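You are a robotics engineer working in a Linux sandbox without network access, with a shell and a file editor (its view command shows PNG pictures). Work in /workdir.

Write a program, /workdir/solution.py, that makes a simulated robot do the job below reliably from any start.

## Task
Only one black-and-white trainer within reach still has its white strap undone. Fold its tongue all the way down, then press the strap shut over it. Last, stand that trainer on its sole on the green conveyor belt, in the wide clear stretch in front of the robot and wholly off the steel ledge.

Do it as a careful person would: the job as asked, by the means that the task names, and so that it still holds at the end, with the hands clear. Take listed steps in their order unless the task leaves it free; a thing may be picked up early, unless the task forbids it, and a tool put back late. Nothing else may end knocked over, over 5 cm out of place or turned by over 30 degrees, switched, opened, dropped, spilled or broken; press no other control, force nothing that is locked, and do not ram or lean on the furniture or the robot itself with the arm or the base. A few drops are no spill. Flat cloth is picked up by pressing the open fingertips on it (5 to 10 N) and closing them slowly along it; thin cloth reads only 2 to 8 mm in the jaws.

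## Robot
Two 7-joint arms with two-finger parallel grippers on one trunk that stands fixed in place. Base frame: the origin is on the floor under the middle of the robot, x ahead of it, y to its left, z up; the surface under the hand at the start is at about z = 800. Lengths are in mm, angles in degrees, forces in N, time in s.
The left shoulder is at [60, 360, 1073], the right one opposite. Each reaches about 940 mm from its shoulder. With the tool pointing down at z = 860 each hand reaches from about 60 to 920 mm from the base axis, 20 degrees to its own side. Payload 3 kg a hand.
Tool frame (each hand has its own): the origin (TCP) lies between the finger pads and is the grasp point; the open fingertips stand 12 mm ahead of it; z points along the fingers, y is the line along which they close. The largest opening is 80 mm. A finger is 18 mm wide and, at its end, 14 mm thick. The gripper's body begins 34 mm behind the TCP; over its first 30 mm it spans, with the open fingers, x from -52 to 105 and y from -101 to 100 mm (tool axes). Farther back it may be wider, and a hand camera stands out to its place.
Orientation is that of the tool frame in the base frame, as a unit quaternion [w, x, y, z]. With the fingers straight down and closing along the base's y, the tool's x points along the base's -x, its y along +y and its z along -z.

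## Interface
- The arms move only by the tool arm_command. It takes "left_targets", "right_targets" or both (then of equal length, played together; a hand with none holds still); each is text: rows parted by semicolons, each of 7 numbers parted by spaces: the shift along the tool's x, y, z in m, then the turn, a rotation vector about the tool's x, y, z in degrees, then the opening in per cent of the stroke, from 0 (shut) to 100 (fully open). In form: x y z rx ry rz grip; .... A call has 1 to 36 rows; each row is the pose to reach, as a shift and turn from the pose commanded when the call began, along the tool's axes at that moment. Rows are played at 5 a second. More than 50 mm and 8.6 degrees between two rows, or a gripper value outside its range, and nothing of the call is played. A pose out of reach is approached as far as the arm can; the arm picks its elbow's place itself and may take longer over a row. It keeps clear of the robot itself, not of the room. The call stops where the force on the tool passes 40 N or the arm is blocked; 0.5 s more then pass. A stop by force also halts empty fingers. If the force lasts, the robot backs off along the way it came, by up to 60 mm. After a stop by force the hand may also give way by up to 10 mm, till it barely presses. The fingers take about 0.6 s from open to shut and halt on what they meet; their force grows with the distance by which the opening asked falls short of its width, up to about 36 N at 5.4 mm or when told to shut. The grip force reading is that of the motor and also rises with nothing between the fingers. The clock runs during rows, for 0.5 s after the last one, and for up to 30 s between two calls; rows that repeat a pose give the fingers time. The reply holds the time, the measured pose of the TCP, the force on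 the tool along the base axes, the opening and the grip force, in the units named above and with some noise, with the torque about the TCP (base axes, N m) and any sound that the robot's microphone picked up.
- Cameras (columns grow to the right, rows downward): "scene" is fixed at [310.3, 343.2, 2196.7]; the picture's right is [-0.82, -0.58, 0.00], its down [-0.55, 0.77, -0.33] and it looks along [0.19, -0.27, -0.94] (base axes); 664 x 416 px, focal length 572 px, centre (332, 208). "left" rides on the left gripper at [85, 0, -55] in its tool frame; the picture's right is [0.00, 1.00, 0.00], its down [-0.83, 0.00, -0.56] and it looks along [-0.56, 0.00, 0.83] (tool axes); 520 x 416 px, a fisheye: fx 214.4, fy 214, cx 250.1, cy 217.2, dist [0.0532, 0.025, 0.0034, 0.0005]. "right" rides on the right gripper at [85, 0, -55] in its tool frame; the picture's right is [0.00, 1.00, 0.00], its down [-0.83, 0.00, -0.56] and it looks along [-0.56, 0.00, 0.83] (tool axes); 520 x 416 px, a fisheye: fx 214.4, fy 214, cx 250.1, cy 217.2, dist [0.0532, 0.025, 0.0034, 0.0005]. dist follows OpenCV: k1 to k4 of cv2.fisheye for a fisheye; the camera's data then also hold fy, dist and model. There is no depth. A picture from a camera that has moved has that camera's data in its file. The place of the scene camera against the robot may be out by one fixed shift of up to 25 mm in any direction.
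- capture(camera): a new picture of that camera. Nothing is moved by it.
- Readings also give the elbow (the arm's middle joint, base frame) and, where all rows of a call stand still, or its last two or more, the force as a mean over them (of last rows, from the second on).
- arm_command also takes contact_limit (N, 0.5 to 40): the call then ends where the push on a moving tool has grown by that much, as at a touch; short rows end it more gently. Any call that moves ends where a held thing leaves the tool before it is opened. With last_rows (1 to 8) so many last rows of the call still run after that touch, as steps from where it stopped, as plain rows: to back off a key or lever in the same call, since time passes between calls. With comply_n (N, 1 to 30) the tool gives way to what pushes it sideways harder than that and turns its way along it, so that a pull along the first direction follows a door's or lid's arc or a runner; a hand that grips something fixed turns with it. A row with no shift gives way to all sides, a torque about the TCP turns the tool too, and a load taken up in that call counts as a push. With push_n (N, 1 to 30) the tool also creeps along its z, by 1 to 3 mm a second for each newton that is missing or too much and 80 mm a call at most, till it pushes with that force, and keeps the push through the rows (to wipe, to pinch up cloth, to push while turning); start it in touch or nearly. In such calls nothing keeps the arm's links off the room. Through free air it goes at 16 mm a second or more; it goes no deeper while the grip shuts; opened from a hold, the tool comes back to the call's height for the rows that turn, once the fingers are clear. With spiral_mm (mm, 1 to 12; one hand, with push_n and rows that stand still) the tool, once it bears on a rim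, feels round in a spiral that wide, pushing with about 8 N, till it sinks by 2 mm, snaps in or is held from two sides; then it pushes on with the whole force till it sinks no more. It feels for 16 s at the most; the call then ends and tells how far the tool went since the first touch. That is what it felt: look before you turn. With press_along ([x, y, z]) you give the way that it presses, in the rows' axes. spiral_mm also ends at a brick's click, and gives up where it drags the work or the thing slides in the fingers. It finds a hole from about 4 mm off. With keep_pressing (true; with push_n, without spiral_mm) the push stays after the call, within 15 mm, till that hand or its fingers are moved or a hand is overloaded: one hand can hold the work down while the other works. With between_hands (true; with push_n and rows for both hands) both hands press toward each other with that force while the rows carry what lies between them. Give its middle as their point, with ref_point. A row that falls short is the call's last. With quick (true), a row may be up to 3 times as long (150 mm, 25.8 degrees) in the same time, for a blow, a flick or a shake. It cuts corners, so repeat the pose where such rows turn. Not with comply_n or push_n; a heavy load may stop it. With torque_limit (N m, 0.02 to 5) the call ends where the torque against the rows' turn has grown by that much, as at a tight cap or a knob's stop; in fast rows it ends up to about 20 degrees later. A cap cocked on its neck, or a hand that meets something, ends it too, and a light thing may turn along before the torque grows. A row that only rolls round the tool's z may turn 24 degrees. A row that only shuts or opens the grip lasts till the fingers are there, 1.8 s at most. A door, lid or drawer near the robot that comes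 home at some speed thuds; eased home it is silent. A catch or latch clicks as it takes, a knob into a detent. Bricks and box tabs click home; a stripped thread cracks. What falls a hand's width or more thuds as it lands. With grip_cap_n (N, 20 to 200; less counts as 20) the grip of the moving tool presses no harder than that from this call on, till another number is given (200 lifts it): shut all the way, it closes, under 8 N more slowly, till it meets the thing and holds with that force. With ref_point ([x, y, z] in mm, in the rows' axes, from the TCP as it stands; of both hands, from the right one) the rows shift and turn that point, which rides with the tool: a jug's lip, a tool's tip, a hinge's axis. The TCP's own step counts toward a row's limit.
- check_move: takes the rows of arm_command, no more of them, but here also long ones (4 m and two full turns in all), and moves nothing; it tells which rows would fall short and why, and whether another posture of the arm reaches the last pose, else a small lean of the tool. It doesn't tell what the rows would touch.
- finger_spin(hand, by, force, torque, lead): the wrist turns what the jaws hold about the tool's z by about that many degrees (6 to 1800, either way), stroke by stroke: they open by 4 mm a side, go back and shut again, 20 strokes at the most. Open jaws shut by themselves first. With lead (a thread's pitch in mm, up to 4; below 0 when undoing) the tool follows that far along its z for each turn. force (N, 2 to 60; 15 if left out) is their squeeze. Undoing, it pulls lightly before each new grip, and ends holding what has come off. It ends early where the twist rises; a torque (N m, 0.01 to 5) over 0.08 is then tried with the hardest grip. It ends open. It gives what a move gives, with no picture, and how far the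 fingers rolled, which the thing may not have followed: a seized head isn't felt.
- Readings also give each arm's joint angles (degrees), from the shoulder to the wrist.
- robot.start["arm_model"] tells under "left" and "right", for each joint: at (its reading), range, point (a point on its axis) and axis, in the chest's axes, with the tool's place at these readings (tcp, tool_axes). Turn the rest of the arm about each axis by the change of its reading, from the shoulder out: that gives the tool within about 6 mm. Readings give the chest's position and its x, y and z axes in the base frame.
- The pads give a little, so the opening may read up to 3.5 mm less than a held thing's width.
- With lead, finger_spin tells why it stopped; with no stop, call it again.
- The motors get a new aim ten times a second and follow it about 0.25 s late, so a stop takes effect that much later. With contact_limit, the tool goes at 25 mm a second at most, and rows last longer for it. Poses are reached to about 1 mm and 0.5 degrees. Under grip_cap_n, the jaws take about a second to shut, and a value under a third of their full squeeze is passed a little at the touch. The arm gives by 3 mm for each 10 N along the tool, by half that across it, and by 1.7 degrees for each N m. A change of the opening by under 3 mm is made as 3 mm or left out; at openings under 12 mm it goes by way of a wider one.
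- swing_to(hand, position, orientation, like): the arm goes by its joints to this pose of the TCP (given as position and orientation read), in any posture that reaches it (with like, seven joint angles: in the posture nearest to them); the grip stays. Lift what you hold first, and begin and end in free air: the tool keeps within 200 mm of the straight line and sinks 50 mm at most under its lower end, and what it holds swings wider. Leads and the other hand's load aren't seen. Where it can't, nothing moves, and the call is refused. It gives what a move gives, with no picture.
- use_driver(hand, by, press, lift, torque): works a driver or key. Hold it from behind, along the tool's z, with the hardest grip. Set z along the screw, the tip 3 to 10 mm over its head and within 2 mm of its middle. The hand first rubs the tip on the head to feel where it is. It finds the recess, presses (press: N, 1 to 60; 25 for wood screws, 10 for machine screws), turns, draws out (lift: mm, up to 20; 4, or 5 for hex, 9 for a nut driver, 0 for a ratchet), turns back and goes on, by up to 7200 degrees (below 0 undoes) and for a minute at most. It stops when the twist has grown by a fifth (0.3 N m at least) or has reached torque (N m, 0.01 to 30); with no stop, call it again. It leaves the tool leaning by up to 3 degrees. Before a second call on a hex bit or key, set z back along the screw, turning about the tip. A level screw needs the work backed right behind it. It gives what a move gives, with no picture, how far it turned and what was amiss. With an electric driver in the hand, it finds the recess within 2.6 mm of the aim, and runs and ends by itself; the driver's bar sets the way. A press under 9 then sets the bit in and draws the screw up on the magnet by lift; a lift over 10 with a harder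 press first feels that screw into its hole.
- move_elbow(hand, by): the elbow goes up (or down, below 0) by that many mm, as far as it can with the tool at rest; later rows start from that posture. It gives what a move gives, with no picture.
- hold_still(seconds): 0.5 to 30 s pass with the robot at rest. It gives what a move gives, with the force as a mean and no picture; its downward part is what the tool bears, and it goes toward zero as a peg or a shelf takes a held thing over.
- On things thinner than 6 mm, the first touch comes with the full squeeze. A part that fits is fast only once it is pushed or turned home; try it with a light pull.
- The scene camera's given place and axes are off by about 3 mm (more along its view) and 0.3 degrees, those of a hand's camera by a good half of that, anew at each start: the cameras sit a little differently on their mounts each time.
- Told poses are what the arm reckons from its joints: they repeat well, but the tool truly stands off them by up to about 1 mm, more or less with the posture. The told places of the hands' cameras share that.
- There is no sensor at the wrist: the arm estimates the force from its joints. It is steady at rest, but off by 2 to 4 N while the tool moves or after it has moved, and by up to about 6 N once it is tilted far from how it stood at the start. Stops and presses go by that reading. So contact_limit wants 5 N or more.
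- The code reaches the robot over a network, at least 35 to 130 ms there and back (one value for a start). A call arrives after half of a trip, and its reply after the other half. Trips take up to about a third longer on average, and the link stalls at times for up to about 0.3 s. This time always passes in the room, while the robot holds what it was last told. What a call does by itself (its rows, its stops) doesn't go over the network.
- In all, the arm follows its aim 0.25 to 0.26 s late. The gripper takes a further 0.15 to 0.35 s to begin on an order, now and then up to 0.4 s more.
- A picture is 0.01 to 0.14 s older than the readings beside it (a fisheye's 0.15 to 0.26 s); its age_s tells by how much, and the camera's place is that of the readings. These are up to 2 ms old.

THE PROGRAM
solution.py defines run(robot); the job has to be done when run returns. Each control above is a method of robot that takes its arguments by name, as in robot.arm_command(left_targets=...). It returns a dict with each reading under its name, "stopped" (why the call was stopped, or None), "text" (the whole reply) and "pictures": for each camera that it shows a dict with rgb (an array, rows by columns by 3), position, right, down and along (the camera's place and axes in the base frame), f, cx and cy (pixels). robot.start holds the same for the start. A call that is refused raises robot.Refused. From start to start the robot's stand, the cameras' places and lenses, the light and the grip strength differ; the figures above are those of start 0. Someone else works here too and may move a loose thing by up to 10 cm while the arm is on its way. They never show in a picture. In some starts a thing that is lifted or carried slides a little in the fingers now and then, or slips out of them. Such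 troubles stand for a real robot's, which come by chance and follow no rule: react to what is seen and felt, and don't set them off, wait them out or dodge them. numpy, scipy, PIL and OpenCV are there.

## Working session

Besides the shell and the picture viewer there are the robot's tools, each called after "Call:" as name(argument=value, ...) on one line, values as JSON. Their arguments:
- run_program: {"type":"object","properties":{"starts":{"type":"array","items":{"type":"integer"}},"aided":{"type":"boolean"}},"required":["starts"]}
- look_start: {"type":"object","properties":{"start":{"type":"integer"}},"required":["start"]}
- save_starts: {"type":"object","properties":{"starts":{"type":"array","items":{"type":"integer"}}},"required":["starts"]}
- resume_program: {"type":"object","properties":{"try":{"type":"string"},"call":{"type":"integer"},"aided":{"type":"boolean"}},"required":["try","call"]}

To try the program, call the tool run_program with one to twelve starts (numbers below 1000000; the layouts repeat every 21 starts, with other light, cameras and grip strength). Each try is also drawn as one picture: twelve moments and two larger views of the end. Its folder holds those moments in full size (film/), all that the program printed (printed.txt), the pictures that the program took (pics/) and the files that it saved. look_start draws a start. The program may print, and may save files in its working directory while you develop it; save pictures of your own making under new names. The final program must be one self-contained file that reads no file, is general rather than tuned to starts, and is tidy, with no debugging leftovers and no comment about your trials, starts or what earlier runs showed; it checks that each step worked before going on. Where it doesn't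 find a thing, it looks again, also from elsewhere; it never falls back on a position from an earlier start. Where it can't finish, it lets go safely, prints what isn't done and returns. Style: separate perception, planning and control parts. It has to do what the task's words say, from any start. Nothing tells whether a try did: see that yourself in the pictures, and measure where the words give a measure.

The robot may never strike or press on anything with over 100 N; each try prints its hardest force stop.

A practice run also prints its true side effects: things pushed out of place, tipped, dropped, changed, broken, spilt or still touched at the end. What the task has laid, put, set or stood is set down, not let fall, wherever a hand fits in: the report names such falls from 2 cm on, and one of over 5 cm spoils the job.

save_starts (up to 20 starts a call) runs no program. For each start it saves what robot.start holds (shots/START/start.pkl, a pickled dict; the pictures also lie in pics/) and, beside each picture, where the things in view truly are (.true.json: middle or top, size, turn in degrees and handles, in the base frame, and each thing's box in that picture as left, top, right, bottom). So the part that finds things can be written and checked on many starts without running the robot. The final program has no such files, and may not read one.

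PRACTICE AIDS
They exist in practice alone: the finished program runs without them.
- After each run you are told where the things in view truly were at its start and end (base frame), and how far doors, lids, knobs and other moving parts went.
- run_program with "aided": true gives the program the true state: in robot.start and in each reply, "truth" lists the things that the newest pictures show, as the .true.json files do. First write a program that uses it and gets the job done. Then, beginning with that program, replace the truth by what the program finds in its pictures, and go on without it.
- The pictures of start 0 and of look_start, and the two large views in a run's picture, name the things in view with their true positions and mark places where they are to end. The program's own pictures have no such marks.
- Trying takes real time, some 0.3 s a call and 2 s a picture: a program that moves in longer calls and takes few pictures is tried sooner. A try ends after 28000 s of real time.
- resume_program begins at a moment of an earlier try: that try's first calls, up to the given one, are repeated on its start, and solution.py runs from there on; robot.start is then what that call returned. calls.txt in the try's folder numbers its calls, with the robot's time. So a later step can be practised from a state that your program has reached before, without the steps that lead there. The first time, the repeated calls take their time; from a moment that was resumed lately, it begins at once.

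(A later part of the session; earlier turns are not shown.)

Call:
run_program(starts=[9,10,11,12,13,14,15,16], aided=true)

```text
start 9: the program ran to its end; ended at 94 s after 45 calls; force stops 0; side effects: none; picture: runs/015_start9/film.png
truly, at the start (base frame, mm): shoe tongue middle [510.0, -11.0, 898.0], turned to 35.0 degrees (shut 0.0, open 75.0); hook-and-loop strap middle [484.0, -52.0, 891.0], turned to 60.0 degrees (shut 0.0, open 88.0); medium black-and-white left trainer middle [502.0, -8.0, 853.0], turned -115.0 degrees; conveyor belt top [850.0, 30.0, 800.0], turned -90.0 degrees; hook-and-loop strap middle [729.0, -238.0, 885.0], turned to -0.0 degrees (shut 0.0, open 88.0); shoe tongue middle [721.0, -256.0, 880.0], turned to -0.0 degrees (shut 0.0, open 75.0); outer side of the collar middle [692.0, -284.0, 872.0], turned to -0.0 degrees (shut 0.0, open 28.0); medium shoe form middle [478.0, 210.0, 855.0], turned -67.0 degrees; inner side of the collar middle [691.0, -228.0, 872.0], turned to -0.0 degrees (shut 0.0, open 28.0); outer side of the collar middle [662.0, 276.0, 874.0], turned to -0.0 degrees (shut 0.0, open 28.0); hook-and-loop strap middle [713.0, -370.0, 887.0], turned to -0.0 degrees (shut 0.0, open 88.0); medium shoe form middle [478.0, 210.0, 848.0], turned -67.0 degrees; strap end middle [729.0, -287.0, 871.0], turned to -0.0 degrees (shut 0.0, open 70.0); strap end middle [492.0, -35.0, 946.0], turned to 48.0 degrees (shut 0.0, open 70.0); inner side of the collar middle [672.0, -375.0, 874.0], turned to -0.0 degrees (shut 0.0, open 28.0); medium shoe form middle [478.0, 210.0, 841.0], turned -67.0 degrees
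truly, at the end (base frame, mm): shoe tongue middle [791.0, 31.0, 880.0], turned to -0.0 degrees (shut 0.0, open 75.0); hook-and-loop strap middle [798.0, 13.0, 885.0], turned to 0.0 degrees (shut 0.0, open 88.0); medium black-and-white left trainer middle [796.0, 31.0, 853.0], turned -90.0 degrees; conveyor belt top [850.0, 30.0, 800.0], turned -90.0 degrees; large shoe form middle [450.0, 535.0, 898.0], turned -74.0 degrees; large shoe form middle [450.0, 535.0, 890.0], turned -74.0 degrees; medium shoe form middle [460.0, 425.0, 891.0], turned -89.0 degrees; large shoe form middle [450.0, 535.0, 883.0], turned -74.0 degrees; large shoe form middle [481.0, -447.0, 883.0], turned -94.0 degrees; medium shoe form middle [461.0, 425.0, 884.0], turned -89.0 degrees; large shoe form middle [481.0, -447.0, 875.0], turned -94.0 degrees; large shoe form middle [450.0, 535.0, 875.0], turned -74.0 degrees; medium shoe form middle [461.0, 425.0, 876.0], turned -89.0 degrees; large shoe form middle [481.0, -447.0, 867.0], turned -94.0 degrees; large shoe form middle [450.0, 535.0, 867.0], turned -74.0 degrees; medium shoe form middle [461.0, 425.0, 869.0], turned -89.0 degrees
truly, parts that move: shoe tongue turns from 0 (shut) to 75 (open) degrees: 35 at the start, 35 to 35 on the way, 35 at the end; hook-and-loop strap turns from 0 (shut) to 88 (open) degrees: 60 at the start, 60 to 60 on the way, 60 at the end; hook-and-loop strap turns from 0 (shut) to 88 (open) degrees: -0 at the start, -0 to -0 on the way, -0 at the end; shoe tongue turns from 0 (shut) to 75 (open) degrees: -0 at the start, -0 to -0 on the way, -0 at the end; outer side of the collar turns from 0 (shut) to 28 (open) degrees: -0 at the start, -0 to -0 on the way, -0 at the end; inner side of the collar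 turns from 0 (shut) to 28 (open) degrees: -0 at the start, -0 to -0 on the way, -0 at the end; outer side of the collar turns from 0 (shut) to 28 (open) degrees: -0 at the start, -0 to -0 on the way, -0 at the end; hook-and-loop strap turns from 0 (shut) to 88 (open) degrees: -0 at the start, -0 to -0 on the way, -0 at the end
16 r see (499.5,-6.8,-25.2) t29 s60 m0.93 err [-2.8  0. ] -0.2 [35.0, 60.0, 48.0]
BIAS (6, 0)
34 r see (499.7,-6.4,-25.2) t4 s60 m0.92 err [-2.8  0.5] -0.2 [3.5, 60.0, 48.0]
  t=48 r [503 -25 904] err=[-0.7 -2.   8.3] F=[-0.7, 1.7, 3.5] o=0.0 stopped in row 23 (right hand): the force on the t
53 r see (499.3,-6.7,-25.5) t1 s2 m0.93 err [-3. -0.] -0.5 [0.1, -0.0, -0.0]
spot (np.float64(802.0), np.float64(32.0)) 245
64 l see (500.3,-7.5,-25.5) t0 s0 m0.93 err [-1.8 -0.3] -0.5 [0.1, -0.0, -0.0]
  t=84 l [776  32 873] err=[-0.1  0.5  6. ] F=[-0.1, 0.0, -0.7] o=72.0 stopped in row 8 (left hand): the force on the too
89 l see (792.5,31.4,-0.6) t0 s0 m0.92 err [-3.5  0.3] -0.6 [-0.0, 0.0, 0.0]
Done: the trainer stands fastened on the belt.

start 10: the program ran to its end; ended at 92 s after 45 calls; force stops 0; side effects: none; picture: runs/015_start10/film.png
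truly, at the start (base frame, mm): shoe tongue middle [510.0, -11.0, 898.0], turned to 35.0 degrees (shut 0.0, open 75.0); hook-and-loop strap middle [484.0, -52.0, 891.0], turned to 60.0 degrees (shut 0.0, open 88.0); medium black-and-white left trainer middle [502.0, -8.0, 853.0], turned -115.0 degrees; conveyor belt top [850.0, 30.0, 800.0], turned -90.0 degrees; strap end middle [492.0, -35.0, 946.0], turned to 48.0 degrees (shut 0.0, open 70.0); small shoe form middle [446.0, -276.0, 845.0], turned -84.0 degrees; outer side of the collar middle [662.0, 276.0, 874.0], turned to -0.0 degrees (shut 0.0, open 28.0); shoe tongue middle [691.0, 307.0, 882.0], turned to -0.0 degrees (shut 0.0, open 75.0); small shoe form middle [446.0, -276.0, 838.0], turned -84.0 degrees; hook-and-loop strap middle [698.0, 326.0, 887.0], turned to -0.0 degrees (shut 0.0, open 88.0); inner side of the collar middle [657.0, 334.0, 874.0], turned to -0.0 degrees (shut 0.0, open 28.0); small shoe form middle [446.0, -276.0, 831.0], turned -84.0 degrees; strap end middle [701.0, 276.0, 873.0], turned to -0.0 degrees (shut 0.0, open 70.0); inner side of the collar middle [691.0, -228.0, 872.0], turned to -0.0 degrees (shut 0.0, open 28.0); inner side of the collar middle [649.0, 364.0, 874.0], turned to -0.0 degrees (shut 0.0, open 28.0); small shoe form middle [446.0, -276.0, 825.0], turned -84.0 degrees
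truly, at the end (base frame, mm): shoe tongue middle [804.0, 27.0, 880.0], turned to -0.0 degrees (shut 0.0, open 75.0); hook-and-loop strap middle [811.0, 6.0, 887.0], turned to 6.5 degrees (shut 0.0, open 88.0); medium black-and-white left trainer middle [809.0, 26.0, 853.0], turned -90.0 degrees; conveyor belt top [850.0, 30.0, 800.0], turned -90.0 degrees; large shoe form middle [450.0, 535.0, 898.0], turned -74.0 degrees; large shoe form middle [450.0, 535.0, 890.0], turned -74.0 degrees; medium shoe form middle [461.0, 425.0, 891.0], turned -89.0 degrees; large shoe form middle [450.0, 535.0, 883.0], turned -74.0 degrees; large shoe form middle [481.0, -447.0, 883.0], turned -94.0 degrees; medium shoe form middle [461.0, 425.0, 884.0], turned -89.0 degrees; large shoe form middle [450.0, 535.0, 875.0], turned -74.0 degrees; medium shoe form middle [461.0, 425.0, 876.0], turned -89.0 degrees; large shoe form middle [481.0, -447.0, 875.0], turned -94.0 degrees; medium shoe form middle [461.0, 425.0, 869.0], turned -89.0 degrees; large shoe form middle [450.0, 535.0, 867.0], turned -74.0 degrees; large shoe form middle [481.0, -447.0, 867.0], turned -94.0 degrees
truly, parts that move: shoe tongue turns from 0 (shut) to 75 (open) degrees: 35 at the start, 35 to 35 on the way, 35 at the end; hook-and-loop strap turns from 0 (shut) to 88 (open) degrees: 60 at the start, 60 to 60 on the way, 60 at the end; strap end turns from 0 (shut) to 70 (open) degrees: 48 at the start, 48 to 48 on the way, 48 at the end; outer side of the collar turns from 0 (shut) to 28 (open) degrees: -0 at the start, -0 to -0 on the way, -0 at the end; shoe tongue turns from 0 (shut) to 75 (open) degrees: -0 at the start, -0 to -0 on the way, -0 at the end; hook-and-loop strap turns from 0 (shut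) to 88 (open) degrees: -0 at the start, -0 to -0 on the way, -0 at the end; inner side of the collar turns from 0 (shut) to 28 (open) degrees: -0 at the start, -0 to -0 on the way, -0 at the end; strap end turns from 0 (shut) to 70 (open) degrees: -0 at the start, -0 to -0 on the way, -0 at the end
16 r see (499.5,-7.7,-25.3) t30 s60 m0.94 err [-2.4 -0.8] -0.3 [35.0, 60.0, 48.0]
BIAS (-6, 0)
  t=28 r [501   9 912] err=[ 0.2 -0.2  9.9] F=[0.5, 0.9, 3.1] o=0.0 stopped in row 20 (right hand): the force on the t
34 r see (499.3,-7.3,-25.3) t0 s60 m0.93 err [-1.8 -0.1] -0.3 [-0.0, 60.0, 48.0]
  t=47 r [491 -21 911] err=[-1.  -2.8 15.3] F=[-0.9, 0.7, 4.0] o=0.0 stopped in row 22 (right hand): the force on the t
52 r see (499.5,-7.6,-25.3) t0 s6 m0.93 err [-1.5 -0.3] -0.3 [-0.0, 6.8, 5.4]
spot (np.float64(802.0), np.float64(28.0)) 244
62 l see (499.3,-7.5,-25.3) t0 s5 m0.92 err [-1.8 -0.3] -0.3 [-0.0, 6.8, 5.4]
  t=82 l [776  28 872] err=[ 0.3 -0.3  5.5] F=[-0.4, 1.7, -2.2] o=71.2 stopped in row 8 (left hand): the force on the too
  t=87 l [ 778   29 1020] err=[-3.8  0.7 -9.9] F=[-0.9, 2.2, 0.1] o=80.0 
87 l see (805.0,26.7,-0.3) t0 s4 m0.91 err [-4.   0.7] -0.3 [-0.0, 6.5, 5.2]
Done: the trainer stands fastened on the belt.

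start 11: the program ran to its end; ended at 117 s after 61 calls; force stops 0; side effects: none; picture: runs/015_start11/film.png
truly, at the start (base frame, mm): shoe tongue middle [510.0, -11.0, 898.0], turned to 35.0 degrees (shut 0.0, open 75.0); hook-and-loop strap middle [484.0, -52.0, 891.0], turned to 60.0 degrees (shut 0.0, open 88.0); medium black-and-white left trainer middle [502.0, -8.0, 853.0], turned -115.0 degrees; conveyor belt top [850.0, 30.0, 800.0], turned -90.0 degrees; outer side of the collar middle [692.0, -285.0, 872.0], turned to -0.0 degrees (shut 0.0, open 28.0); inner side of the collar middle [672.0, -375.0, 874.0], turned to -0.0 degrees (shut 0.0, open 28.0); hook-and-loop strap middle [712.0, -371.0, 887.0], turned to -0.0 degrees (shut 0.0, open 88.0); inner side of the collar middle [691.0, -228.0, 872.0], turned to -0.0 degrees (shut 0.0, open 28.0); shoe tongue middle [721.0, -256.0, 880.0], turned to -0.0 degrees (shut 0.0, open 75.0); hook-and-loop strap middle [729.0, -238.0, 885.0], turned to -0.0 degrees (shut 0.0, open 88.0); shoe tongue middle [712.0, -390.0, 882.0], turned to -0.0 degrees (shut 0.0, open 75.0); strap end middle [729.0, -288.0, 871.0], turned to -0.0 degrees (shut 0.0, open 70.0); outer side of the collar middle [693.0, -429.0, 874.0], turned to -0.0 degrees (shut 0.0, open 28.0); medium shoe form middle [472.0, -353.0, 849.0], turned -89.0 degrees; medium shoe form middle [472.0, -353.0, 841.0], turned -89.0 degrees; large shoe form middle [481.0, -447.0, 883.0], turned -94.0 degrees
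truly, at the end (base frame, mm): shoe tongue middle [788.0, 28.0, 880.0], turned to -0.0 degrees (shut 0.0, open 75.0); hook-and-loop strap middle [796.0, 10.0, 885.0], turned to -0.0 degrees (shut 0.0, open 88.0); medium black-and-white left trainer middle [793.0, 27.0, 853.0], turned -89.0 degrees; conveyor belt top [850.0, 30.0, 800.0], turned -90.0 degrees; large shoe form middle [450.0, 535.0, 898.0], turned -74.0 degrees; large shoe form middle [450.0, 535.0, 890.0], turned -74.0 degrees; medium shoe form middle [461.0, 425.0, 891.0], turned -89.0 degrees; large shoe form middle [450.0, 535.0, 883.0], turned -74.0 degrees; medium shoe form middle [461.0, 425.0, 884.0], turned -89.0 degrees; large shoe form middle [481.0, -447.0, 883.0], turned -94.0 degrees; large shoe form middle [450.0, 535.0, 875.0], turned -74.0 degrees; medium shoe form middle [461.0, 425.0, 876.0], turned -89.0 degrees; large shoe form middle [481.0, -447.0, 875.0], turned -94.0 degrees; large shoe form middle [450.0, 535.0, 867.0], turned -74.0 degrees; medium shoe form middle [461.0, 425.0, 869.0], turned -89.0 degrees; large shoe form middle [481.0, -447.0, 867.0], turned -94.0 degrees
truly, parts that move: shoe tongue turns from 0 (shut) to 75 (open) degrees: 35 at the start, 35 to 35 on the way, 35 at the end; hook-and-loop strap turns from 0 (shut) to 88 (open) degrees: 60 at the start, 60 to 60 on the way, 60 at the end; outer side of the collar turns from 0 (shut) to 28 (open) degrees: -0 at the start, -0 to -0 on the way, -0 at the end; inner side of the collar turns from 0 (shut) to 28 (open) degrees: -0 at the start, -0 to -0 on the way, -0 at the end; hook-and-loop strap turns from 0 (shut) to 88 (open) degrees: -0 at the start, -0 to -0 on the way, -0 at the end; inner side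 of the collar turns from 0 (shut) to 28 (open) degrees: -0 at the start, -0 to -0 on the way, -0 at the end; shoe tongue turns from 0 (shut) to 75 (open) degrees: -0 at the start, -0 to -0 on the way, -0 at the end; hook-and-loop strap turns from 0 (shut) to 88 (open) degrees: -0 at the start, -0 to -0 on the way, -0 at the end
16 r see (501.8,-6.9,-25.2) t28 s60 m0.91 err [-0.7  1. ] -0.2 [35.0, 60.0, 48.0]
BIAS (0, 6)
34 r see (501.8,-8.4,-25.5) t2 s58 m0.89 err [ 0.  -0.5] -0.5 [3.2, 60.0, 48.0]
  t=48 r [499 -18 906] err=[-1.4 -2.3 10.5] F=[1.3, -2.2, 1.9] o=0.0 stopped in row 23 (right hand): the force on the t
53 r see (501.1,-8.1,-26.2) t0 s0 m0.91 err [-0.8 -0.5] -1.2 [0.1, -0.0, -0.0]
spot (np.float64(794.0), np.float64(28.0)) 241
63 l see (503.8,-5.8,-25.5) t0 s0 m0.92 err [0.7 2.8] -0.5 [0.1, -0.0, -0.0]
  t=71 l [481   8 875] err=[-0.3 -0.6  2.8] F=[0.4, -0.3, 0.1] o=79.8 stopped in row 15 (left hand): the force on the to
74 l see (504.0,-5.1,-26.0) t0 s0 m0.92 err [0.9 2.6] -0.0 [0.1, -0.0, -0.0]
  t=87 l [576  15 878] err=[-0.7 -0.5 11.1] F=[-0.2, -0.4, -1.5] o=70.0 stopped in row 5 (left hand): the force on the too
92 l see (603.5,6.4,-19.3) t0 s0 m0.91 err [1.  1.9] -1.3 [-0.0, -0.0, -0.0]
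  t=107 l [768  28 872] err=[-0.3  0.2  5.3] F=[0.4, 0.6, 0.3] o=72.0 stopped in row 8 (left hand): the force on the too
112 l see (794.4,29.5,-0.2) t0 s0 m0.92 err [1.4 2.5] -1.2 [-0.0, -0.0, -0.0]
Done: the trainer stands fastened on the belt.

start 12: the program ran to its end; ended at 121 s after 63 calls; force stops 0; side effects: none; picture: runs/015_start12/film.png
truly, at the start (base frame, mm): shoe tongue middle [510.0, -11.0, 898.0], turned to 35.0 degrees (shut 0.0, open 75.0); hook-and-loop strap middle [484.0, -52.0, 891.0], turned to 60.0 degrees (shut 0.0, open 88.0); medium black-and-white left trainer middle [502.0, -8.0, 853.0], turned -115.0 degrees; conveyor belt top [850.0, 30.0, 800.0], turned -90.0 degrees; small shoe form middle [446.0, -276.0, 845.0], turned -84.0 degrees; small shoe form middle [446.0, -276.0, 838.0], turned -84.0 degrees; strap end middle [492.0, -35.0, 946.0], turned to 48.0 degrees (shut 0.0, open 70.0); medium shoe form middle [472.0, -353.0, 849.0], turned -89.0 degrees; small shoe form middle [446.0, -276.0, 831.0], turned -84.0 degrees; medium shoe form middle [472.0, -353.0, 841.0], turned -89.0 degrees; small shoe form middle [446.0, -276.0, 825.0], turned -84.0 degrees; medium shoe form middle [472.0, -353.0, 834.0], turned -89.0 degrees; medium shoe form middle [478.0, 210.0, 855.0], turned -67.0 degrees; small shoe form middle [446.0, -276.0, 818.0], turned -84.0 degrees; large shoe form middle [481.0, -447.0, 883.0], turned -94.0 degrees; medium shoe form middle [472.0, -353.0, 827.0], turned -89.0 degrees
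truly, at the end (base frame, mm): shoe tongue middle [798.0, 28.0, 881.0], turned to 0.6 degrees (shut 0.0, open 75.0); hook-and-loop strap middle [806.0, 10.0, 885.0], turned to -0.0 degrees (shut 0.0, open 88.0); medium black-and-white left trainer middle [803.0, 27.0, 853.0], turned -88.0 degrees; conveyor belt top [850.0, 30.0, 800.0], turned -90.0 degrees; large shoe form middle [481.0, -447.0, 883.0], turned -94.0 degrees; large shoe form middle [481.0, -447.0, 875.0], turned -94.0 degrees; large shoe form middle [481.0, -447.0, 867.0], turned -94.0 degrees; large shoe form middle [457.0, 358.0, 883.0], turned -86.0 degrees; large shoe form middle [481.0, -447.0, 860.0], turned -94.0 degrees; large shoe form middle [457.0, 358.0, 875.0], turned -86.0 degrees; large shoe form middle [481.0, -447.0, 852.0], turned -94.0 degrees; large shoe form middle [457.0, 358.0, 867.0], turned -86.0 degrees; large shoe form middle [481.0, -447.0, 844.0], turned -94.0 degrees; large shoe form middle [457.0, 358.0, 860.0], turned -86.0 degrees; large shoe form middle [481.0, -447.0, 837.0], turned -94.0 degrees; large shoe form middle [457.0, 358.0, 852.0], turned -86.0 degrees
truly, parts that move: shoe tongue turns from 0 (shut) to 75 (open) degrees: 35 at the start, -0 to 35 on the way, 0.6 at the end; hook-and-loop strap turns from 0 (shut) to 88 (open) degrees: 60 at the start, -0 to 60 on the way, -0 at the end; strap end turns from 0 (shut) to 70 (open) degrees: 48 at the start, -0 to 48 on the way, -0 at the end; inner side of the collar turns from 0 (shut) to 28 (open) degrees: -0 at the start, -0 to -0 on the way, -0 at the end; outer side of the collar turns from 0 (shut) to 28 (open) degrees: -0 at the start, -0 to -0 on the way, -0 at the end; inner side of the collar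 turns from 0 (shut) to 28 (open) degrees: -0 at the start, -0 to -0 on the way, -0 at the end; inner side of the collar turns from 0 (shut) to 28 (open) degrees: -0 at the start, -0 to -0 on the way, -0 at the end; inner side of the collar turns from 0 (shut) to 28 (open) degrees: -0 at the start, -0 to -0 on the way, -0 at the end
16 r see (500.6,-7.6,-25.0) t30 s60 m0.93 err [-1.4 -0.2] 0.0 [35.0, 60.0, 48.0]
BIAS (0, -6)
36 r see (497.2,-7.1,-25.3) t2 s60 m0.92 err [-1.6 -0.9] -0.3 [1.1, 60.0, 48.0]
  t=50 r [492 -27 903] err=[-0.2 -1.6  7.6] F=[0.3, 0.5, 2.0] o=0.0 stopped in row 23 (right hand): the force on the t
55 r see (498.0,-7.4,-25.0) t1 s0 m0.93 err [-0.8 -0.7] 0.0 [1.0, -0.0, -0.0]
spot (np.float64(802.0), np.float64(28.0)) 245
65 l see (497.9,-8.1,-25.0) t1 s0 m0.94 err [-0.5 -1.5] 0.0 [1.0, -0.0, -0.0]
  t=72 l [474  -2 880] err=[ 0.7 -0.2  8.3] F=[1.8, 0.7, 2.9] o=79.9 stopped in row 14 (left hand): the force on the to
76 l see (497.6,-9.9,-24.8) t0 s0 m0.94 err [-0.4 -2.3] -0.8 [1.0, -0.0, -0.0]
  t=81 l [473  -2 873] err=[0.4 1.  1.2] F=[0.5, 0.4, 2.2] o=79.9 stopped in row 15 (left hand): the force on the to
84 l see (497.4,-10.9,-24.1) t1 s0 m0.94 err [-0.2 -1. ] -0.1 [1.0, -0.0, -0.0]
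  t=90 l [472  -4 881] err=[0.5 0.3 9.3] F=[0.9, 0.8, 1.4] o=79.9 stopped in row 14 (left hand): the force on the to
93 l see (496.5,-12.1,-24.1) t1 s0 m0.94 err [-0.5 -2.5] -1.1 [0.9, -0.0, -0.0]
  t=111 l [776  27 873] err=[-0.4 -0.5  5.9] F=[2.7, -0.4, -1.5] o=72.1 stopped in row 8 (left hand): the force on the too
  t=116 l [ 778   27 1017] err=[ -3.7  -0.3 -13.3] F=[1.6, -0.4, 1.3] o=79.9 
116 l see (800.9,25.3,1.2) t0 s0 m0.93 err [-2.1 -1.6] -0.8 [0.6, -0.0, -0.0]
Done: the trainer stands fastened on the belt.

start 13: the program ran to its end; ended at 92 s after 45 calls; force stops 0; side effects: none; picture: runs/015_start13/film.png
truly, at the start (base frame, mm): shoe tongue middle [510.0, -11.0, 898.0], turned to 35.0 degrees (shut 0.0, open 75.0); hook-and-loop strap middle [484.0, -52.0, 891.0], turned to 60.0 degrees (shut 0.0, open 88.0); medium black-and-white left trainer middle [502.0, -8.0, 853.0], turned -115.0 degrees; conveyor belt top [850.0, 30.0, 800.0], turned -90.0 degrees; outer side of the collar middle [692.0, -285.0, 872.0], turned to -0.0 degrees (shut 0.0, open 28.0); inner side of the collar middle [672.0, -375.0, 874.0], turned to -0.0 degrees (shut 0.0, open 28.0); hook-and-loop strap middle [712.0, -371.0, 887.0], turned to -0.0 degrees (shut 0.0, open 88.0); shoe tongue middle [721.0, -256.0, 880.0], turned to -0.0 degrees (shut 0.0, open 75.0); inner side of the collar middle [691.0, -228.0, 872.0], turned to -0.0 degrees (shut 0.0, open 28.0); hook-and-loop strap middle [729.0, -238.0, 885.0], turned to -0.0 degrees (shut 0.0, open 88.0); strap end middle [729.0, -288.0, 871.0], turned to -0.0 degrees (shut 0.0, open 70.0); shoe tongue middle [712.0, -390.0, 882.0], turned to -0.0 degrees (shut 0.0, open 75.0); outer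 side of the collar middle [693.0, -429.0, 874.0], turned to -0.0 degrees (shut 0.0, open 28.0); strap end middle [731.0, -417.0, 873.0], turned to -0.0 degrees (shut 0.0, open 70.0); medium shoe form middle [472.0, -353.0, 849.0], turned -89.0 degrees; medium shoe form middle [478.0, 210.0, 855.0], turned -67.0 degrees
truly, at the end (base frame, mm): shoe tongue middle [794.0, 28.0, 880.0], turned to -0.0 degrees (shut 0.0, open 75.0); hook-and-loop strap middle [801.0, 10.0, 885.0], turned to -0.0 degrees (shut 0.0, open 88.0); medium black-and-white left trainer middle [799.0, 27.0, 853.0], turned -90.0 degrees; conveyor belt top [850.0, 30.0, 800.0], turned -90.0 degrees; large shoe form middle [450.0, 535.0, 898.0], turned -74.0 degrees; large shoe form middle [450.0, 535.0, 890.0], turned -74.0 degrees; medium shoe form middle [461.0, 425.0, 891.0], turned -89.0 degrees; large shoe form middle [450.0, 535.0, 883.0], turned -74.0 degrees; medium shoe form middle [461.0, 425.0, 884.0], turned -89.0 degrees; large shoe form middle [481.0, -447.0, 883.0], turned -94.0 degrees; large shoe form middle [450.0, 535.0, 875.0], turned -74.0 degrees; medium shoe form middle [461.0, 425.0, 876.0], turned -89.0 degrees; large shoe form middle [481.0, -447.0, 875.0], turned -94.0 degrees; large shoe form middle [450.0, 535.0, 867.0], turned -74.0 degrees; medium shoe form middle [461.0, 425.0, 869.0], turned -89.0 degrees; large shoe form middle [481.0, -447.0, 867.0], turned -94.0 degrees
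truly, parts that move: shoe tongue turns from 0 (shut) to 75 (open) degrees: 35 at the start, 35 to 35 on the way, 35 at the end; hook-and-loop strap turns from 0 (shut) to 88 (open) degrees: 60 at the start, 60 to 60 on the way, 60 at the end; outer side of the collar turns from 0 (shut) to 28 (open) degrees: -0 at the start, -0 to -0 on the way, -0 at the end; inner side of the collar turns from 0 (shut) to 28 (open) degrees: -0 at the start, -0 to -0 on the way, -0 at the end; hook-and-loop strap turns from 0 (shut) to 88 (open) degrees: -0 at the start, -0 to -0 on the way, -0 at the end; shoe tongue turns from 0 (shut) to 75 (open) degrees: -0 at the start, -0 to -0 on the way, -0 at the end; inner side of the collar turns from 0 (shut) to 28 (open) degrees: -0 at the start, -0 to -0 on the way, -0 at the end; hook-and-loop strap turns from 0 (shut) to 88 (open) degrees: -0 at the start, -0 to -0 on the way, -0 at the end
16 r see (502.2,-8.3,-25.2) t29 s60 m0.92 err [ 0.3 -0.2] -0.2 [35.0, 60.0, 48.0]
BIAS (4, 4)
34 r see (502.4,-8.0,-25.0) t4 s59 m0.91 err [1.3 0.6] 0.0 [3.8, 60.0, 48.0]
  t=47 r [502 -22 905] err=[-0.1 -3.1  9.3] F=[1.0, -0.5, 2.0] o=0.0 stopped in row 22 (right hand): the force on the t
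52 r see (502.8,-8.3,-25.0) t0 s0 m0.93 err [1.7 0.5] 0.0 [0.1, -0.0, -0.0]
spot (np.float64(802.0), np.float64(28.0)) 241
62 l see (501.3,-6.2,-25.2) t0 s0 m0.92 err [-0.5  1.7] -0.2 [0.1, -0.0, -0.0]
  t=83 l [776  28 873] err=[0.1 0.  5.7] F=[2.1, 0.9, -0.3] o=72.0 stopped in row 8 (left hand): the force on the too
  t=87 l [ 777   28 1013] err=[ -5.    0.1 -17.2] F=[2.2, 0.3, 1.0] o=80.0 
87 l see (797.4,27.8,-1.0) t0 s0 m0.93 err [-1.6  0.7] -1.0 [-0.0, -0.0, -0.0]
Done: the trainer stands fastened on the belt.

start 14: the program ran to its end; ended at 95 s after 45 calls; force stops 0; side effects: none; picture: runs/015_start14/film.png
truly, at the start (base frame, mm): shoe tongue middle [510.0, -11.0, 898.0], turned to 35.0 degrees (shut 0.0, open 75.0); hook-and-loop strap middle [484.0, -52.0, 891.0], turned to 60.0 degrees (shut 0.0, open 88.0); medium black-and-white left trainer middle [502.0, -8.0, 853.0], turned -115.0 degrees; conveyor belt top [850.0, 30.0, 800.0], turned -90.0 degrees; large shoe form middle [457.0, 359.0, 883.0], turned -86.0 degrees; medium shoe form middle [478.0, 210.0, 855.0], turned -67.0 degrees; large shoe form middle [457.0, 359.0, 875.0], turned -86.0 degrees; outer side of the collar middle [662.0, 276.0, 874.0], turned to -0.0 degrees (shut 0.0, open 28.0); medium shoe form middle [478.0, 210.0, 848.0], turned -67.0 degrees; large shoe form middle [457.0, 359.0, 867.0], turned -86.0 degrees; inner side of the collar middle [657.0, 334.0, 874.0], turned to -0.0 degrees (shut 0.0, open 28.0); medium shoe form middle [478.0, 210.0, 841.0], turned -67.0 degrees; large shoe form middle [457.0, 359.0, 860.0], turned -86.0 degrees; shoe tongue middle [691.0, 307.0, 882.0], turned to -0.0 degrees (shut 0.0, open 75.0);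 small shoe form middle [459.0, 275.0, 838.0], turned -84.0 degrees; inner side of the collar middle [649.0, 364.0, 874.0], turned to -0.0 degrees (shut 0.0, open 28.0)
truly, at the end (base frame, mm): shoe tongue middle [792.0, 28.0, 880.0], turned to -0.0 degrees (shut 0.0, open 75.0); hook-and-loop strap middle [799.0, 10.0, 885.0], turned to -0.0 degrees (shut 0.0, open 88.0); medium black-and-white left trainer middle [796.0, 28.0, 853.0], turned -90.0 degrees; conveyor belt top [850.0, 30.0, 800.0], turned -90.0 degrees; large shoe form middle [450.0, 535.0, 898.0], turned -74.0 degrees; large shoe form middle [450.0, 535.0, 890.0], turned -74.0 degrees; medium shoe form middle [460.0, 425.0, 891.0], turned -89.0 degrees; large shoe form middle [450.0, 535.0, 883.0], turned -74.0 degrees; medium shoe form middle [461.0, 425.0, 884.0], turned -89.0 degrees; large shoe form middle [481.0, -447.0, 883.0], turned -94.0 degrees; large shoe form middle [450.0, 535.0, 875.0], turned -74.0 degrees; medium shoe form middle [461.0, 425.0, 876.0], turned -89.0 degrees; large shoe form middle [481.0, -447.0, 875.0], turned -94.0 degrees; medium shoe form middle [461.0, 425.0, 869.0], turned -89.0 degrees; large shoe form middle [450.0, 535.0, 867.0], turned -74.0 degrees; large shoe form middle [481.0, -447.0, 867.0], turned -94.0 degrees
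truly, parts that move: shoe tongue turns from 0 (shut) to 75 (open) degrees: 35 at the start, 35 to 35 on the way, 35 at the end; hook-and-loop strap turns from 0 (shut) to 88 (open) degrees: 60 at the start, -0 to 60 on the way, -0 at the end; outer side of the collar turns from 0 (shut) to 28 (open) degrees: -0 at the start, -0 to -0 on the way, -0 at the end; inner side of the collar turns from 0 (shut) to 28 (open) degrees: -0 at the start, -0 to -0 on the way, -0 at the end; shoe tongue turns from 0 (shut) to 75 (open) degrees: -0 at the start, -0 to -0 on the way, -0 at the end; inner side of the collar turns from 0 (shut) to 28 (open) degrees: -0 at the start, -0 to -0 on the way, -0 at the end; shoe tongue turns from 0 (shut) to 75 (open) degrees: 35 at the start, -0 to 35 on the way, -0 at the end; inner side of the collar turns from 0 (shut) to 28 (open) degrees: -0 at the start, -0 to -0 on the way, -0 at the end
16 r see (500.4,-9.2,-25.7) t30 s60 m0.93 err [-0.9 -1.8] -0.7 [35.0, 60.0, 48.0]
BIAS (-4, 4)
34 r see (500.7,-8.5,-25.0) t0 s60 m0.90 err [-1. -1.] -0.0 [-0.0, 60.0, 48.0]
  t=48 r [496 -18 906] err=[-0.5 -2.7 10.9] F=[0.5, 0.4, 3.0] o=0.0 stopped in row 23 (right hand): the force on the t
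54 r see (500.3,-8.6,-25.5) t0 s0 m0.92 err [-0.3 -0.8] -0.5 [-0.0, -0.0, -0.0]
spot (np.float64(802.0), np.float64(28.0)) 244
64 l see (499.7,-8.5,-25.5) t0 s0 m0.93 err [-1. -1.] -0.5 [-0.0, -0.0, -0.0]
  t=85 l [777  28 887] err=[-0.1  0.  20.4] F=[1.3, 1.3, 1.1] o=65.8 stopped in row 3 (left hand): the force on the too
  t=90 l [ 778   29 1015] err=[ -4.4   0.2 -15.1] F=[-0.1, 0.0, 0.8] o=79.8 
90 l see (793.7,26.9,-0.8) t0 s0 m0.93 err [-2.3 -1.1] -0.8 [-0.0, -0.0, -0.0]
Done: the trainer stands fastened on the belt.

start 15: the program ran to its end; ended at 117 s after 63 calls; force stops 0; side effects: none; picture: runs/015_start15/film.png
truly, at the start (base frame, mm): shoe tongue middle [510.0, -11.0, 898.0], turned to 35.0 degrees (shut 0.0, open 75.0); hook-and-loop strap middle [484.0, -52.0, 891.0], turned to 60.0 degrees (shut 0.0, open 88.0); medium black-and-white left trainer middle [502.0, -8.0, 853.0], turned -115.0 degrees; conveyor belt top [850.0, 30.0, 800.0], turned -90.0 degrees; outer side of the collar middle [662.0, 276.0, 874.0], turned to -0.0 degrees (shut 0.0, open 28.0); shoe tongue middle [691.0, 307.0, 882.0], turned to -0.0 degrees (shut 0.0, open 75.0); strap end middle [701.0, 276.0, 873.0], turned to -0.0 degrees (shut 0.0, open 70.0); hook-and-loop strap middle [698.0, 326.0, 887.0], turned to -0.0 degrees (shut 0.0, open 88.0); inner side of the collar middle [657.0, 334.0, 874.0], turned to -0.0 degrees (shut 0.0, open 28.0); inner side of the collar middle [649.0, 364.0, 874.0], turned to -0.0 degrees (shut 0.0, open 28.0); hook-and-loop strap middle [687.0, 380.0, 887.0], turned to -0.0 degrees (shut 0.0, open 88.0); medium shoe form middle [478.0, 210.0, 855.0], turned -67.0 degrees; shoe tongue middle [677.0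, 397.0, 882.0], turned to -0.0 degrees (shut 0.0, open 75.0); medium shoe form middle [478.0, 210.0, 848.0], turned -67.0 degrees; medium shoe form middle [478.0, 210.0, 841.0], turned -67.0 degrees; outer side of the collar middle [692.0, -285.0, 872.0], turned to -0.0 degrees (shut 0.0, open 28.0)
truly, at the end (base frame, mm): shoe tongue middle [790.0, 29.0, 880.0], turned to -0.0 degrees (shut 0.0, open 75.0); hook-and-loop strap middle [798.0, 11.0, 885.0], turned to -0.0 degrees (shut 0.0, open 88.0); medium black-and-white left trainer middle [794.0, 28.0, 853.0], turned -89.0 degrees; conveyor belt top [850.0, 30.0, 800.0], turned -90.0 degrees; outer side of the collar middle [759.0, 56.0, 872.0], turned to -0.0 degrees (shut 0.0, open 28.0); strap end middle [797.0, 60.0, 871.0], turned to -0.0 degrees (shut 0.0, open 70.0); inner side of the collar middle [761.0, 0.0, 872.0], turned to -0.0 degrees (shut 0.0, open 28.0); large shoe form middle [481.0, -447.0, 883.0], turned -94.0 degrees; large shoe form middle [481.0, -447.0, 875.0], turned -94.0 degrees; strap end middle [701.0, 276.0, 873.0], turned to -0.0 degrees (shut 0.0, open 70.0); large shoe form middle [481.0, -447.0, 867.0], turned -94.0 degrees; large shoe form middle [481.0, -447.0, 860.0], turned -94.0 degrees; outer side of the collar middle [662.0, 276.0, 874.0], turned to -0.0 degrees (shut 0.0, open 28.0); large shoe form middle [481.0, -447.0, 852.0], turned -94.0 degrees; shoe tongue middle [691.0, 307.0, 882.0], turned to -0.0 degrees (shut 0.0, open 75.0); large shoe form middle [481.0, -447.0, 844.0], turned -94.0 degrees
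truly, parts that move: shoe tongue turns from 0 (shut) to 75 (open) degrees: 35 at the start, 35 to 35 on the way, 35 at the end; hook-and-loop strap turns from 0 (shut) to 88 (open) degrees: 60 at the start, 60 to 60 on the way, 60 at the end; outer side of the collar turns from 0 (shut) to 28 (open) degrees: -0 at the start, -0 to -0 on the way, -0 at the end; shoe tongue turns from 0 (shut) to 75 (open) degrees: -0 at the start, -0 to -0 on the way, -0 at the end; strap end turns from 0 (shut) to 70 (open) degrees: -0 at the start, -0 to 48 on the way, -0 at the end; hook-and-loop strap turns from 0 (shut) to 88 (open) degrees: -0 at the start, -0 to -0 on the way, -0 at the end; inner side of the collar turns from 0 (shut) to 28 (open) degrees: -0 at the start, -0 to -0 on the way, -0 at the end; inner side of the collar turns from 0 (shut) to 28 (open) degrees: -0 at the start, -0 to -0 on the way, -0 at the end
18 r see (500.0,-6.9,-25.2) t28 s60 m0.94 err [-2.3  0.2] -0.2 [35.0, 60.0, 48.0]
BIAS (4, -4)
35 r see (498.9,-6.6,-25.3) t1 s60 m0.93 err [-2.5  0.4] -0.3 [-0.0, 60.0, 48.0]
  t=49 r [498 -28 904] err=[-0.6 -1.8  8. ] F=[-0.4, -1.1, 2.3] o=0.0 stopped in row 24 (right hand): the force on the t
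54 r see (499.6,-6.5,-25.0) t0 s0 m0.93 err [-1.9  0.8] 0.0 [-0.0, -0.0, -0.0]
spot (np.float64(798.0), np.float64(28.0)) 246
64 l see (499.6,-8.7,-25.3) t0 s0 m0.94 err [-1.  -1.3] -0.3 [-0.0, -0.0, -0.0]
  t=72 l [480  -2 873] err=[0.9 0.3 0.9] F=[0.1, -0.1, 0.3] o=79.6 stopped in row 15 (left hand): the force on the to
75 l see (498.2,-9.7,-25.2) t0 s0 m0.94 err [-2.2 -1.8] -0.2 [-0.0, -0.0, -0.0]
  t=80 l [480  -3 878] err=[0.9 0.1 5.5] F=[0.2, -0.7, -0.8] o=79.6 stopped in row 15 (left hand): the force on the to
84 l see (498.7,-9.8,-25.3) t0 s0 m0.94 err [-1.7 -1.8] -0.3 [-0.0, -0.0, -0.0]
  t=89 l [480  -2 874] err=[0.4 0.9 2. ] F=[-0.4, -1.8, -0.5] o=79.6 stopped in row 15 (left hand): the force on the to
92 l see (498.9,-9.4,-25.0) t0 s0 m0.94 err [-1.8 -1.2] 0.0 [-0.0, -0.0, -0.0]
  t=110 l [772  29 872] err=[-0.2  0.3  5.2] F=[-1.1, -0.8, 1.6] o=72.4 stopped in row 8 (left hand): the force on the too
115 l see (792.3,26.9,0.6) t0 s0 m0.93 err [-1.8 -1. ] -0.4 [-0.0, -0.0, -0.0]
Done: the trainer stands fastened on the belt.
  t=117 l [ 766   42 1034] err=[ 366.3 -437.6 -116.1] F=[-0.4, -1.0, -0.2] o=79.9

start 16: the program ran to its end; ended at 93 s after 45 calls; force stops 0; side effects: none; picture: runs/015_start16/film.png
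truly, at the start (base frame, mm): shoe tongue middle [510.0, -11.0, 898.0], turned to 35.0 degrees (shut 0.0, open 75.0); hook-and-loop strap middle [484.0, -52.0, 891.0], turned to 60.0 degrees (shut 0.0, open 88.0); medium black-and-white left trainer middle [502.0, -8.0, 853.0], turned -115.0 degrees; conveyor belt top [850.0, 30.0, 800.0], turned -90.0 degrees; outer side of the collar middle [662.0, 276.0, 874.0], turned to -0.0 degrees (shut 0.0, open 28.0); strap end middle [492.0, -35.0, 946.0], turned to 48.0 degrees (shut 0.0, open 70.0); medium shoe form middle [478.0, 210.0, 855.0], turned -67.0 degrees; large shoe form middle [457.0, 359.0, 883.0], turned -86.0 degrees; inner side of the collar middle [657.0, 334.0, 874.0], turned to -0.0 degrees (shut 0.0, open 28.0); medium shoe form middle [478.0, 210.0, 848.0], turned -67.0 degrees; large shoe form middle [457.0, 359.0, 875.0], turned -86.0 degrees; shoe tongue middle [691.0, 307.0, 882.0], turned to -0.0 degrees (shut 0.0, open 75.0); inner side of the collar middle [649.0, 364.0, 874.0], turned to -0.0 degrees (shut 0.0, open 28.0); hook-and-loop strap middle [697.0, 326.0, 887.0], turned to -0.0 degrees (shut 0.0, open 88.0); medium shoe form middle [478.0, 210.0, 841.0], turned -67.0 degrees; large shoe form middle [457.0, 359.0, 867.0], turned -86.0 degrees
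truly, at the end (base frame, mm): shoe tongue middle [801.0, 28.0, 880.0], turned to -0.0 degrees (shut 0.0, open 75.0); hook-and-loop strap middle [809.0, 10.0, 885.0], turned to -0.0 degrees (shut 0.0, open 88.0); medium black-and-white left trainer middle [806.0, 27.0, 853.0], turned -88.0 degrees; conveyor belt top [850.0, 30.0, 800.0], turned -90.0 degrees; large shoe form middle [450.0, 535.0, 898.0], turned -74.0 degrees; medium shoe form middle [460.0, 425.0, 891.0], turned -89.0 degrees; medium shoe form middle [461.0, 425.0, 884.0], turned -89.0 degrees; large shoe form middle [481.0, -447.0, 883.0], turned -94.0 degrees; medium shoe form middle [461.0, 425.0, 876.0], turned -89.0 degrees; large shoe form middle [481.0, -447.0, 875.0], turned -94.0 degrees; medium shoe form middle [461.0, 425.0, 869.0], turned -89.0 degrees; large shoe form middle [481.0, -447.0, 867.0], turned -94.0 degrees; large shoe form middle [457.0, 359.0, 883.0], turned -86.0 degrees; medium shoe form middle [461.0, 425.0, 862.0], turned -89.0 degrees; large shoe form middle [481.0, -447.0, 860.0], turned -94.0 degrees; large shoe form middle [457.0, 359.0, 875.0], turned -86.0 degrees
truly, parts that move: shoe tongue turns from 0 (shut) to 75 (open) degrees: 35 at the start, 35 to 35 on the way, 35 at the end; hook-and-loop strap turns from 0 (shut) to 88 (open) degrees: 60 at the start, 60 to 60 on the way, 60 at the end; outer side of the collar turns from 0 (shut) to 28 (open) degrees: -0 at the start, -0 to -0 on the way, -0 at the end; strap end turns from 0 (shut) to 70 (open) degrees: 48 at the start, -0 to 48 on the way, -0 at the end; inner side of the collar turns from 0 (shut) to 28 (open) degrees: -0 at the start, -0 to -0 on the way, -0 at the end; shoe tongue turns from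 0 (shut) to 75 (open) degrees: -0 at the start, -0 to -0 on the way, -0 at the end; inner side of the collar turns from 0 (shut) to 28 (open) degrees: -0 at the start, -0 to -0 on the way, -0 at the end; hook-and-loop strap turns from 0 (shut) to 88 (open) degrees: -0 at the start, -0 to -0 on the way, -0 at the end
16 r see (503.1,-9.2,-25.3) t31 s60 m0.92 err [ 1.5 -0.6] -0.3 [35.0, 60.0, 48.0]
BIAS (-4, -4)
  t=29 r [502   4 912] err=[ 1.  -0.7 10. ] F=[2.2, -1.5, 4.1] o=0.0 stopped in row 20 (right hand): the force on the t
34 r see (501.6,-9.5,-25.5) t0 s59 m0.90 err [ 1.2 -1.1] -0.5 [-0.0, 60.0, 48.0]
  t=48 r [491 -24 904] err=[-0.9 -1.1  8.4] F=[-1.2, -0.6, 2.1] o=0.0 stopped in row 24 (right hand): the force on the t
53 r see (502.6,-9.3,-25.0) t0 s0 m0.93 err [ 2.  -0.5] 0.0 [-0.0, -0.0, -0.0]
spot (np.float64(802.0), np.float64(28.0)) 241
63 l see (501.3,-7.3,-25.3) t0 s0 m0.93 err [-0.   0.7] -0.3 [-0.0, -0.0, -0.0]
  t=83 l [776  28 873] err=[0.1 0.2 5.7] F=[1.8, 0.0, -0.7] o=71.6 stopped in row 8 (left hand): the force on the too
  t=88 l [ 778   28 1018] err=[ -3.8   0.2 -11.6] F=[0.3, 1.3, -1.3] o=79.9 
88 l see (804.1,26.3,1.6) t0 s0 m0.91 err [-1.9 -0.6] -0.4 [-0.0, -0.0, -0.0]
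Done: the trainer stands fastened on the belt.
```

```bash
cd /workdir; tail -5 runs/015_start15/calls.txt | cut -c1-420; ls runs/015_start15; tail -2 runs/015_start14/calls.txt | cut -c1-300
```

```text
59 112.1 s arm_command
60 114.3 s arm_command
61 115.4 s arm_command
62 115.5 s capture
63 116.7 s arm_command
calls.txt
film
film.png
pics
printed.txt
rec.pkl
solution.py
44 89.9 s capture
45 94.7 s arm_command
```

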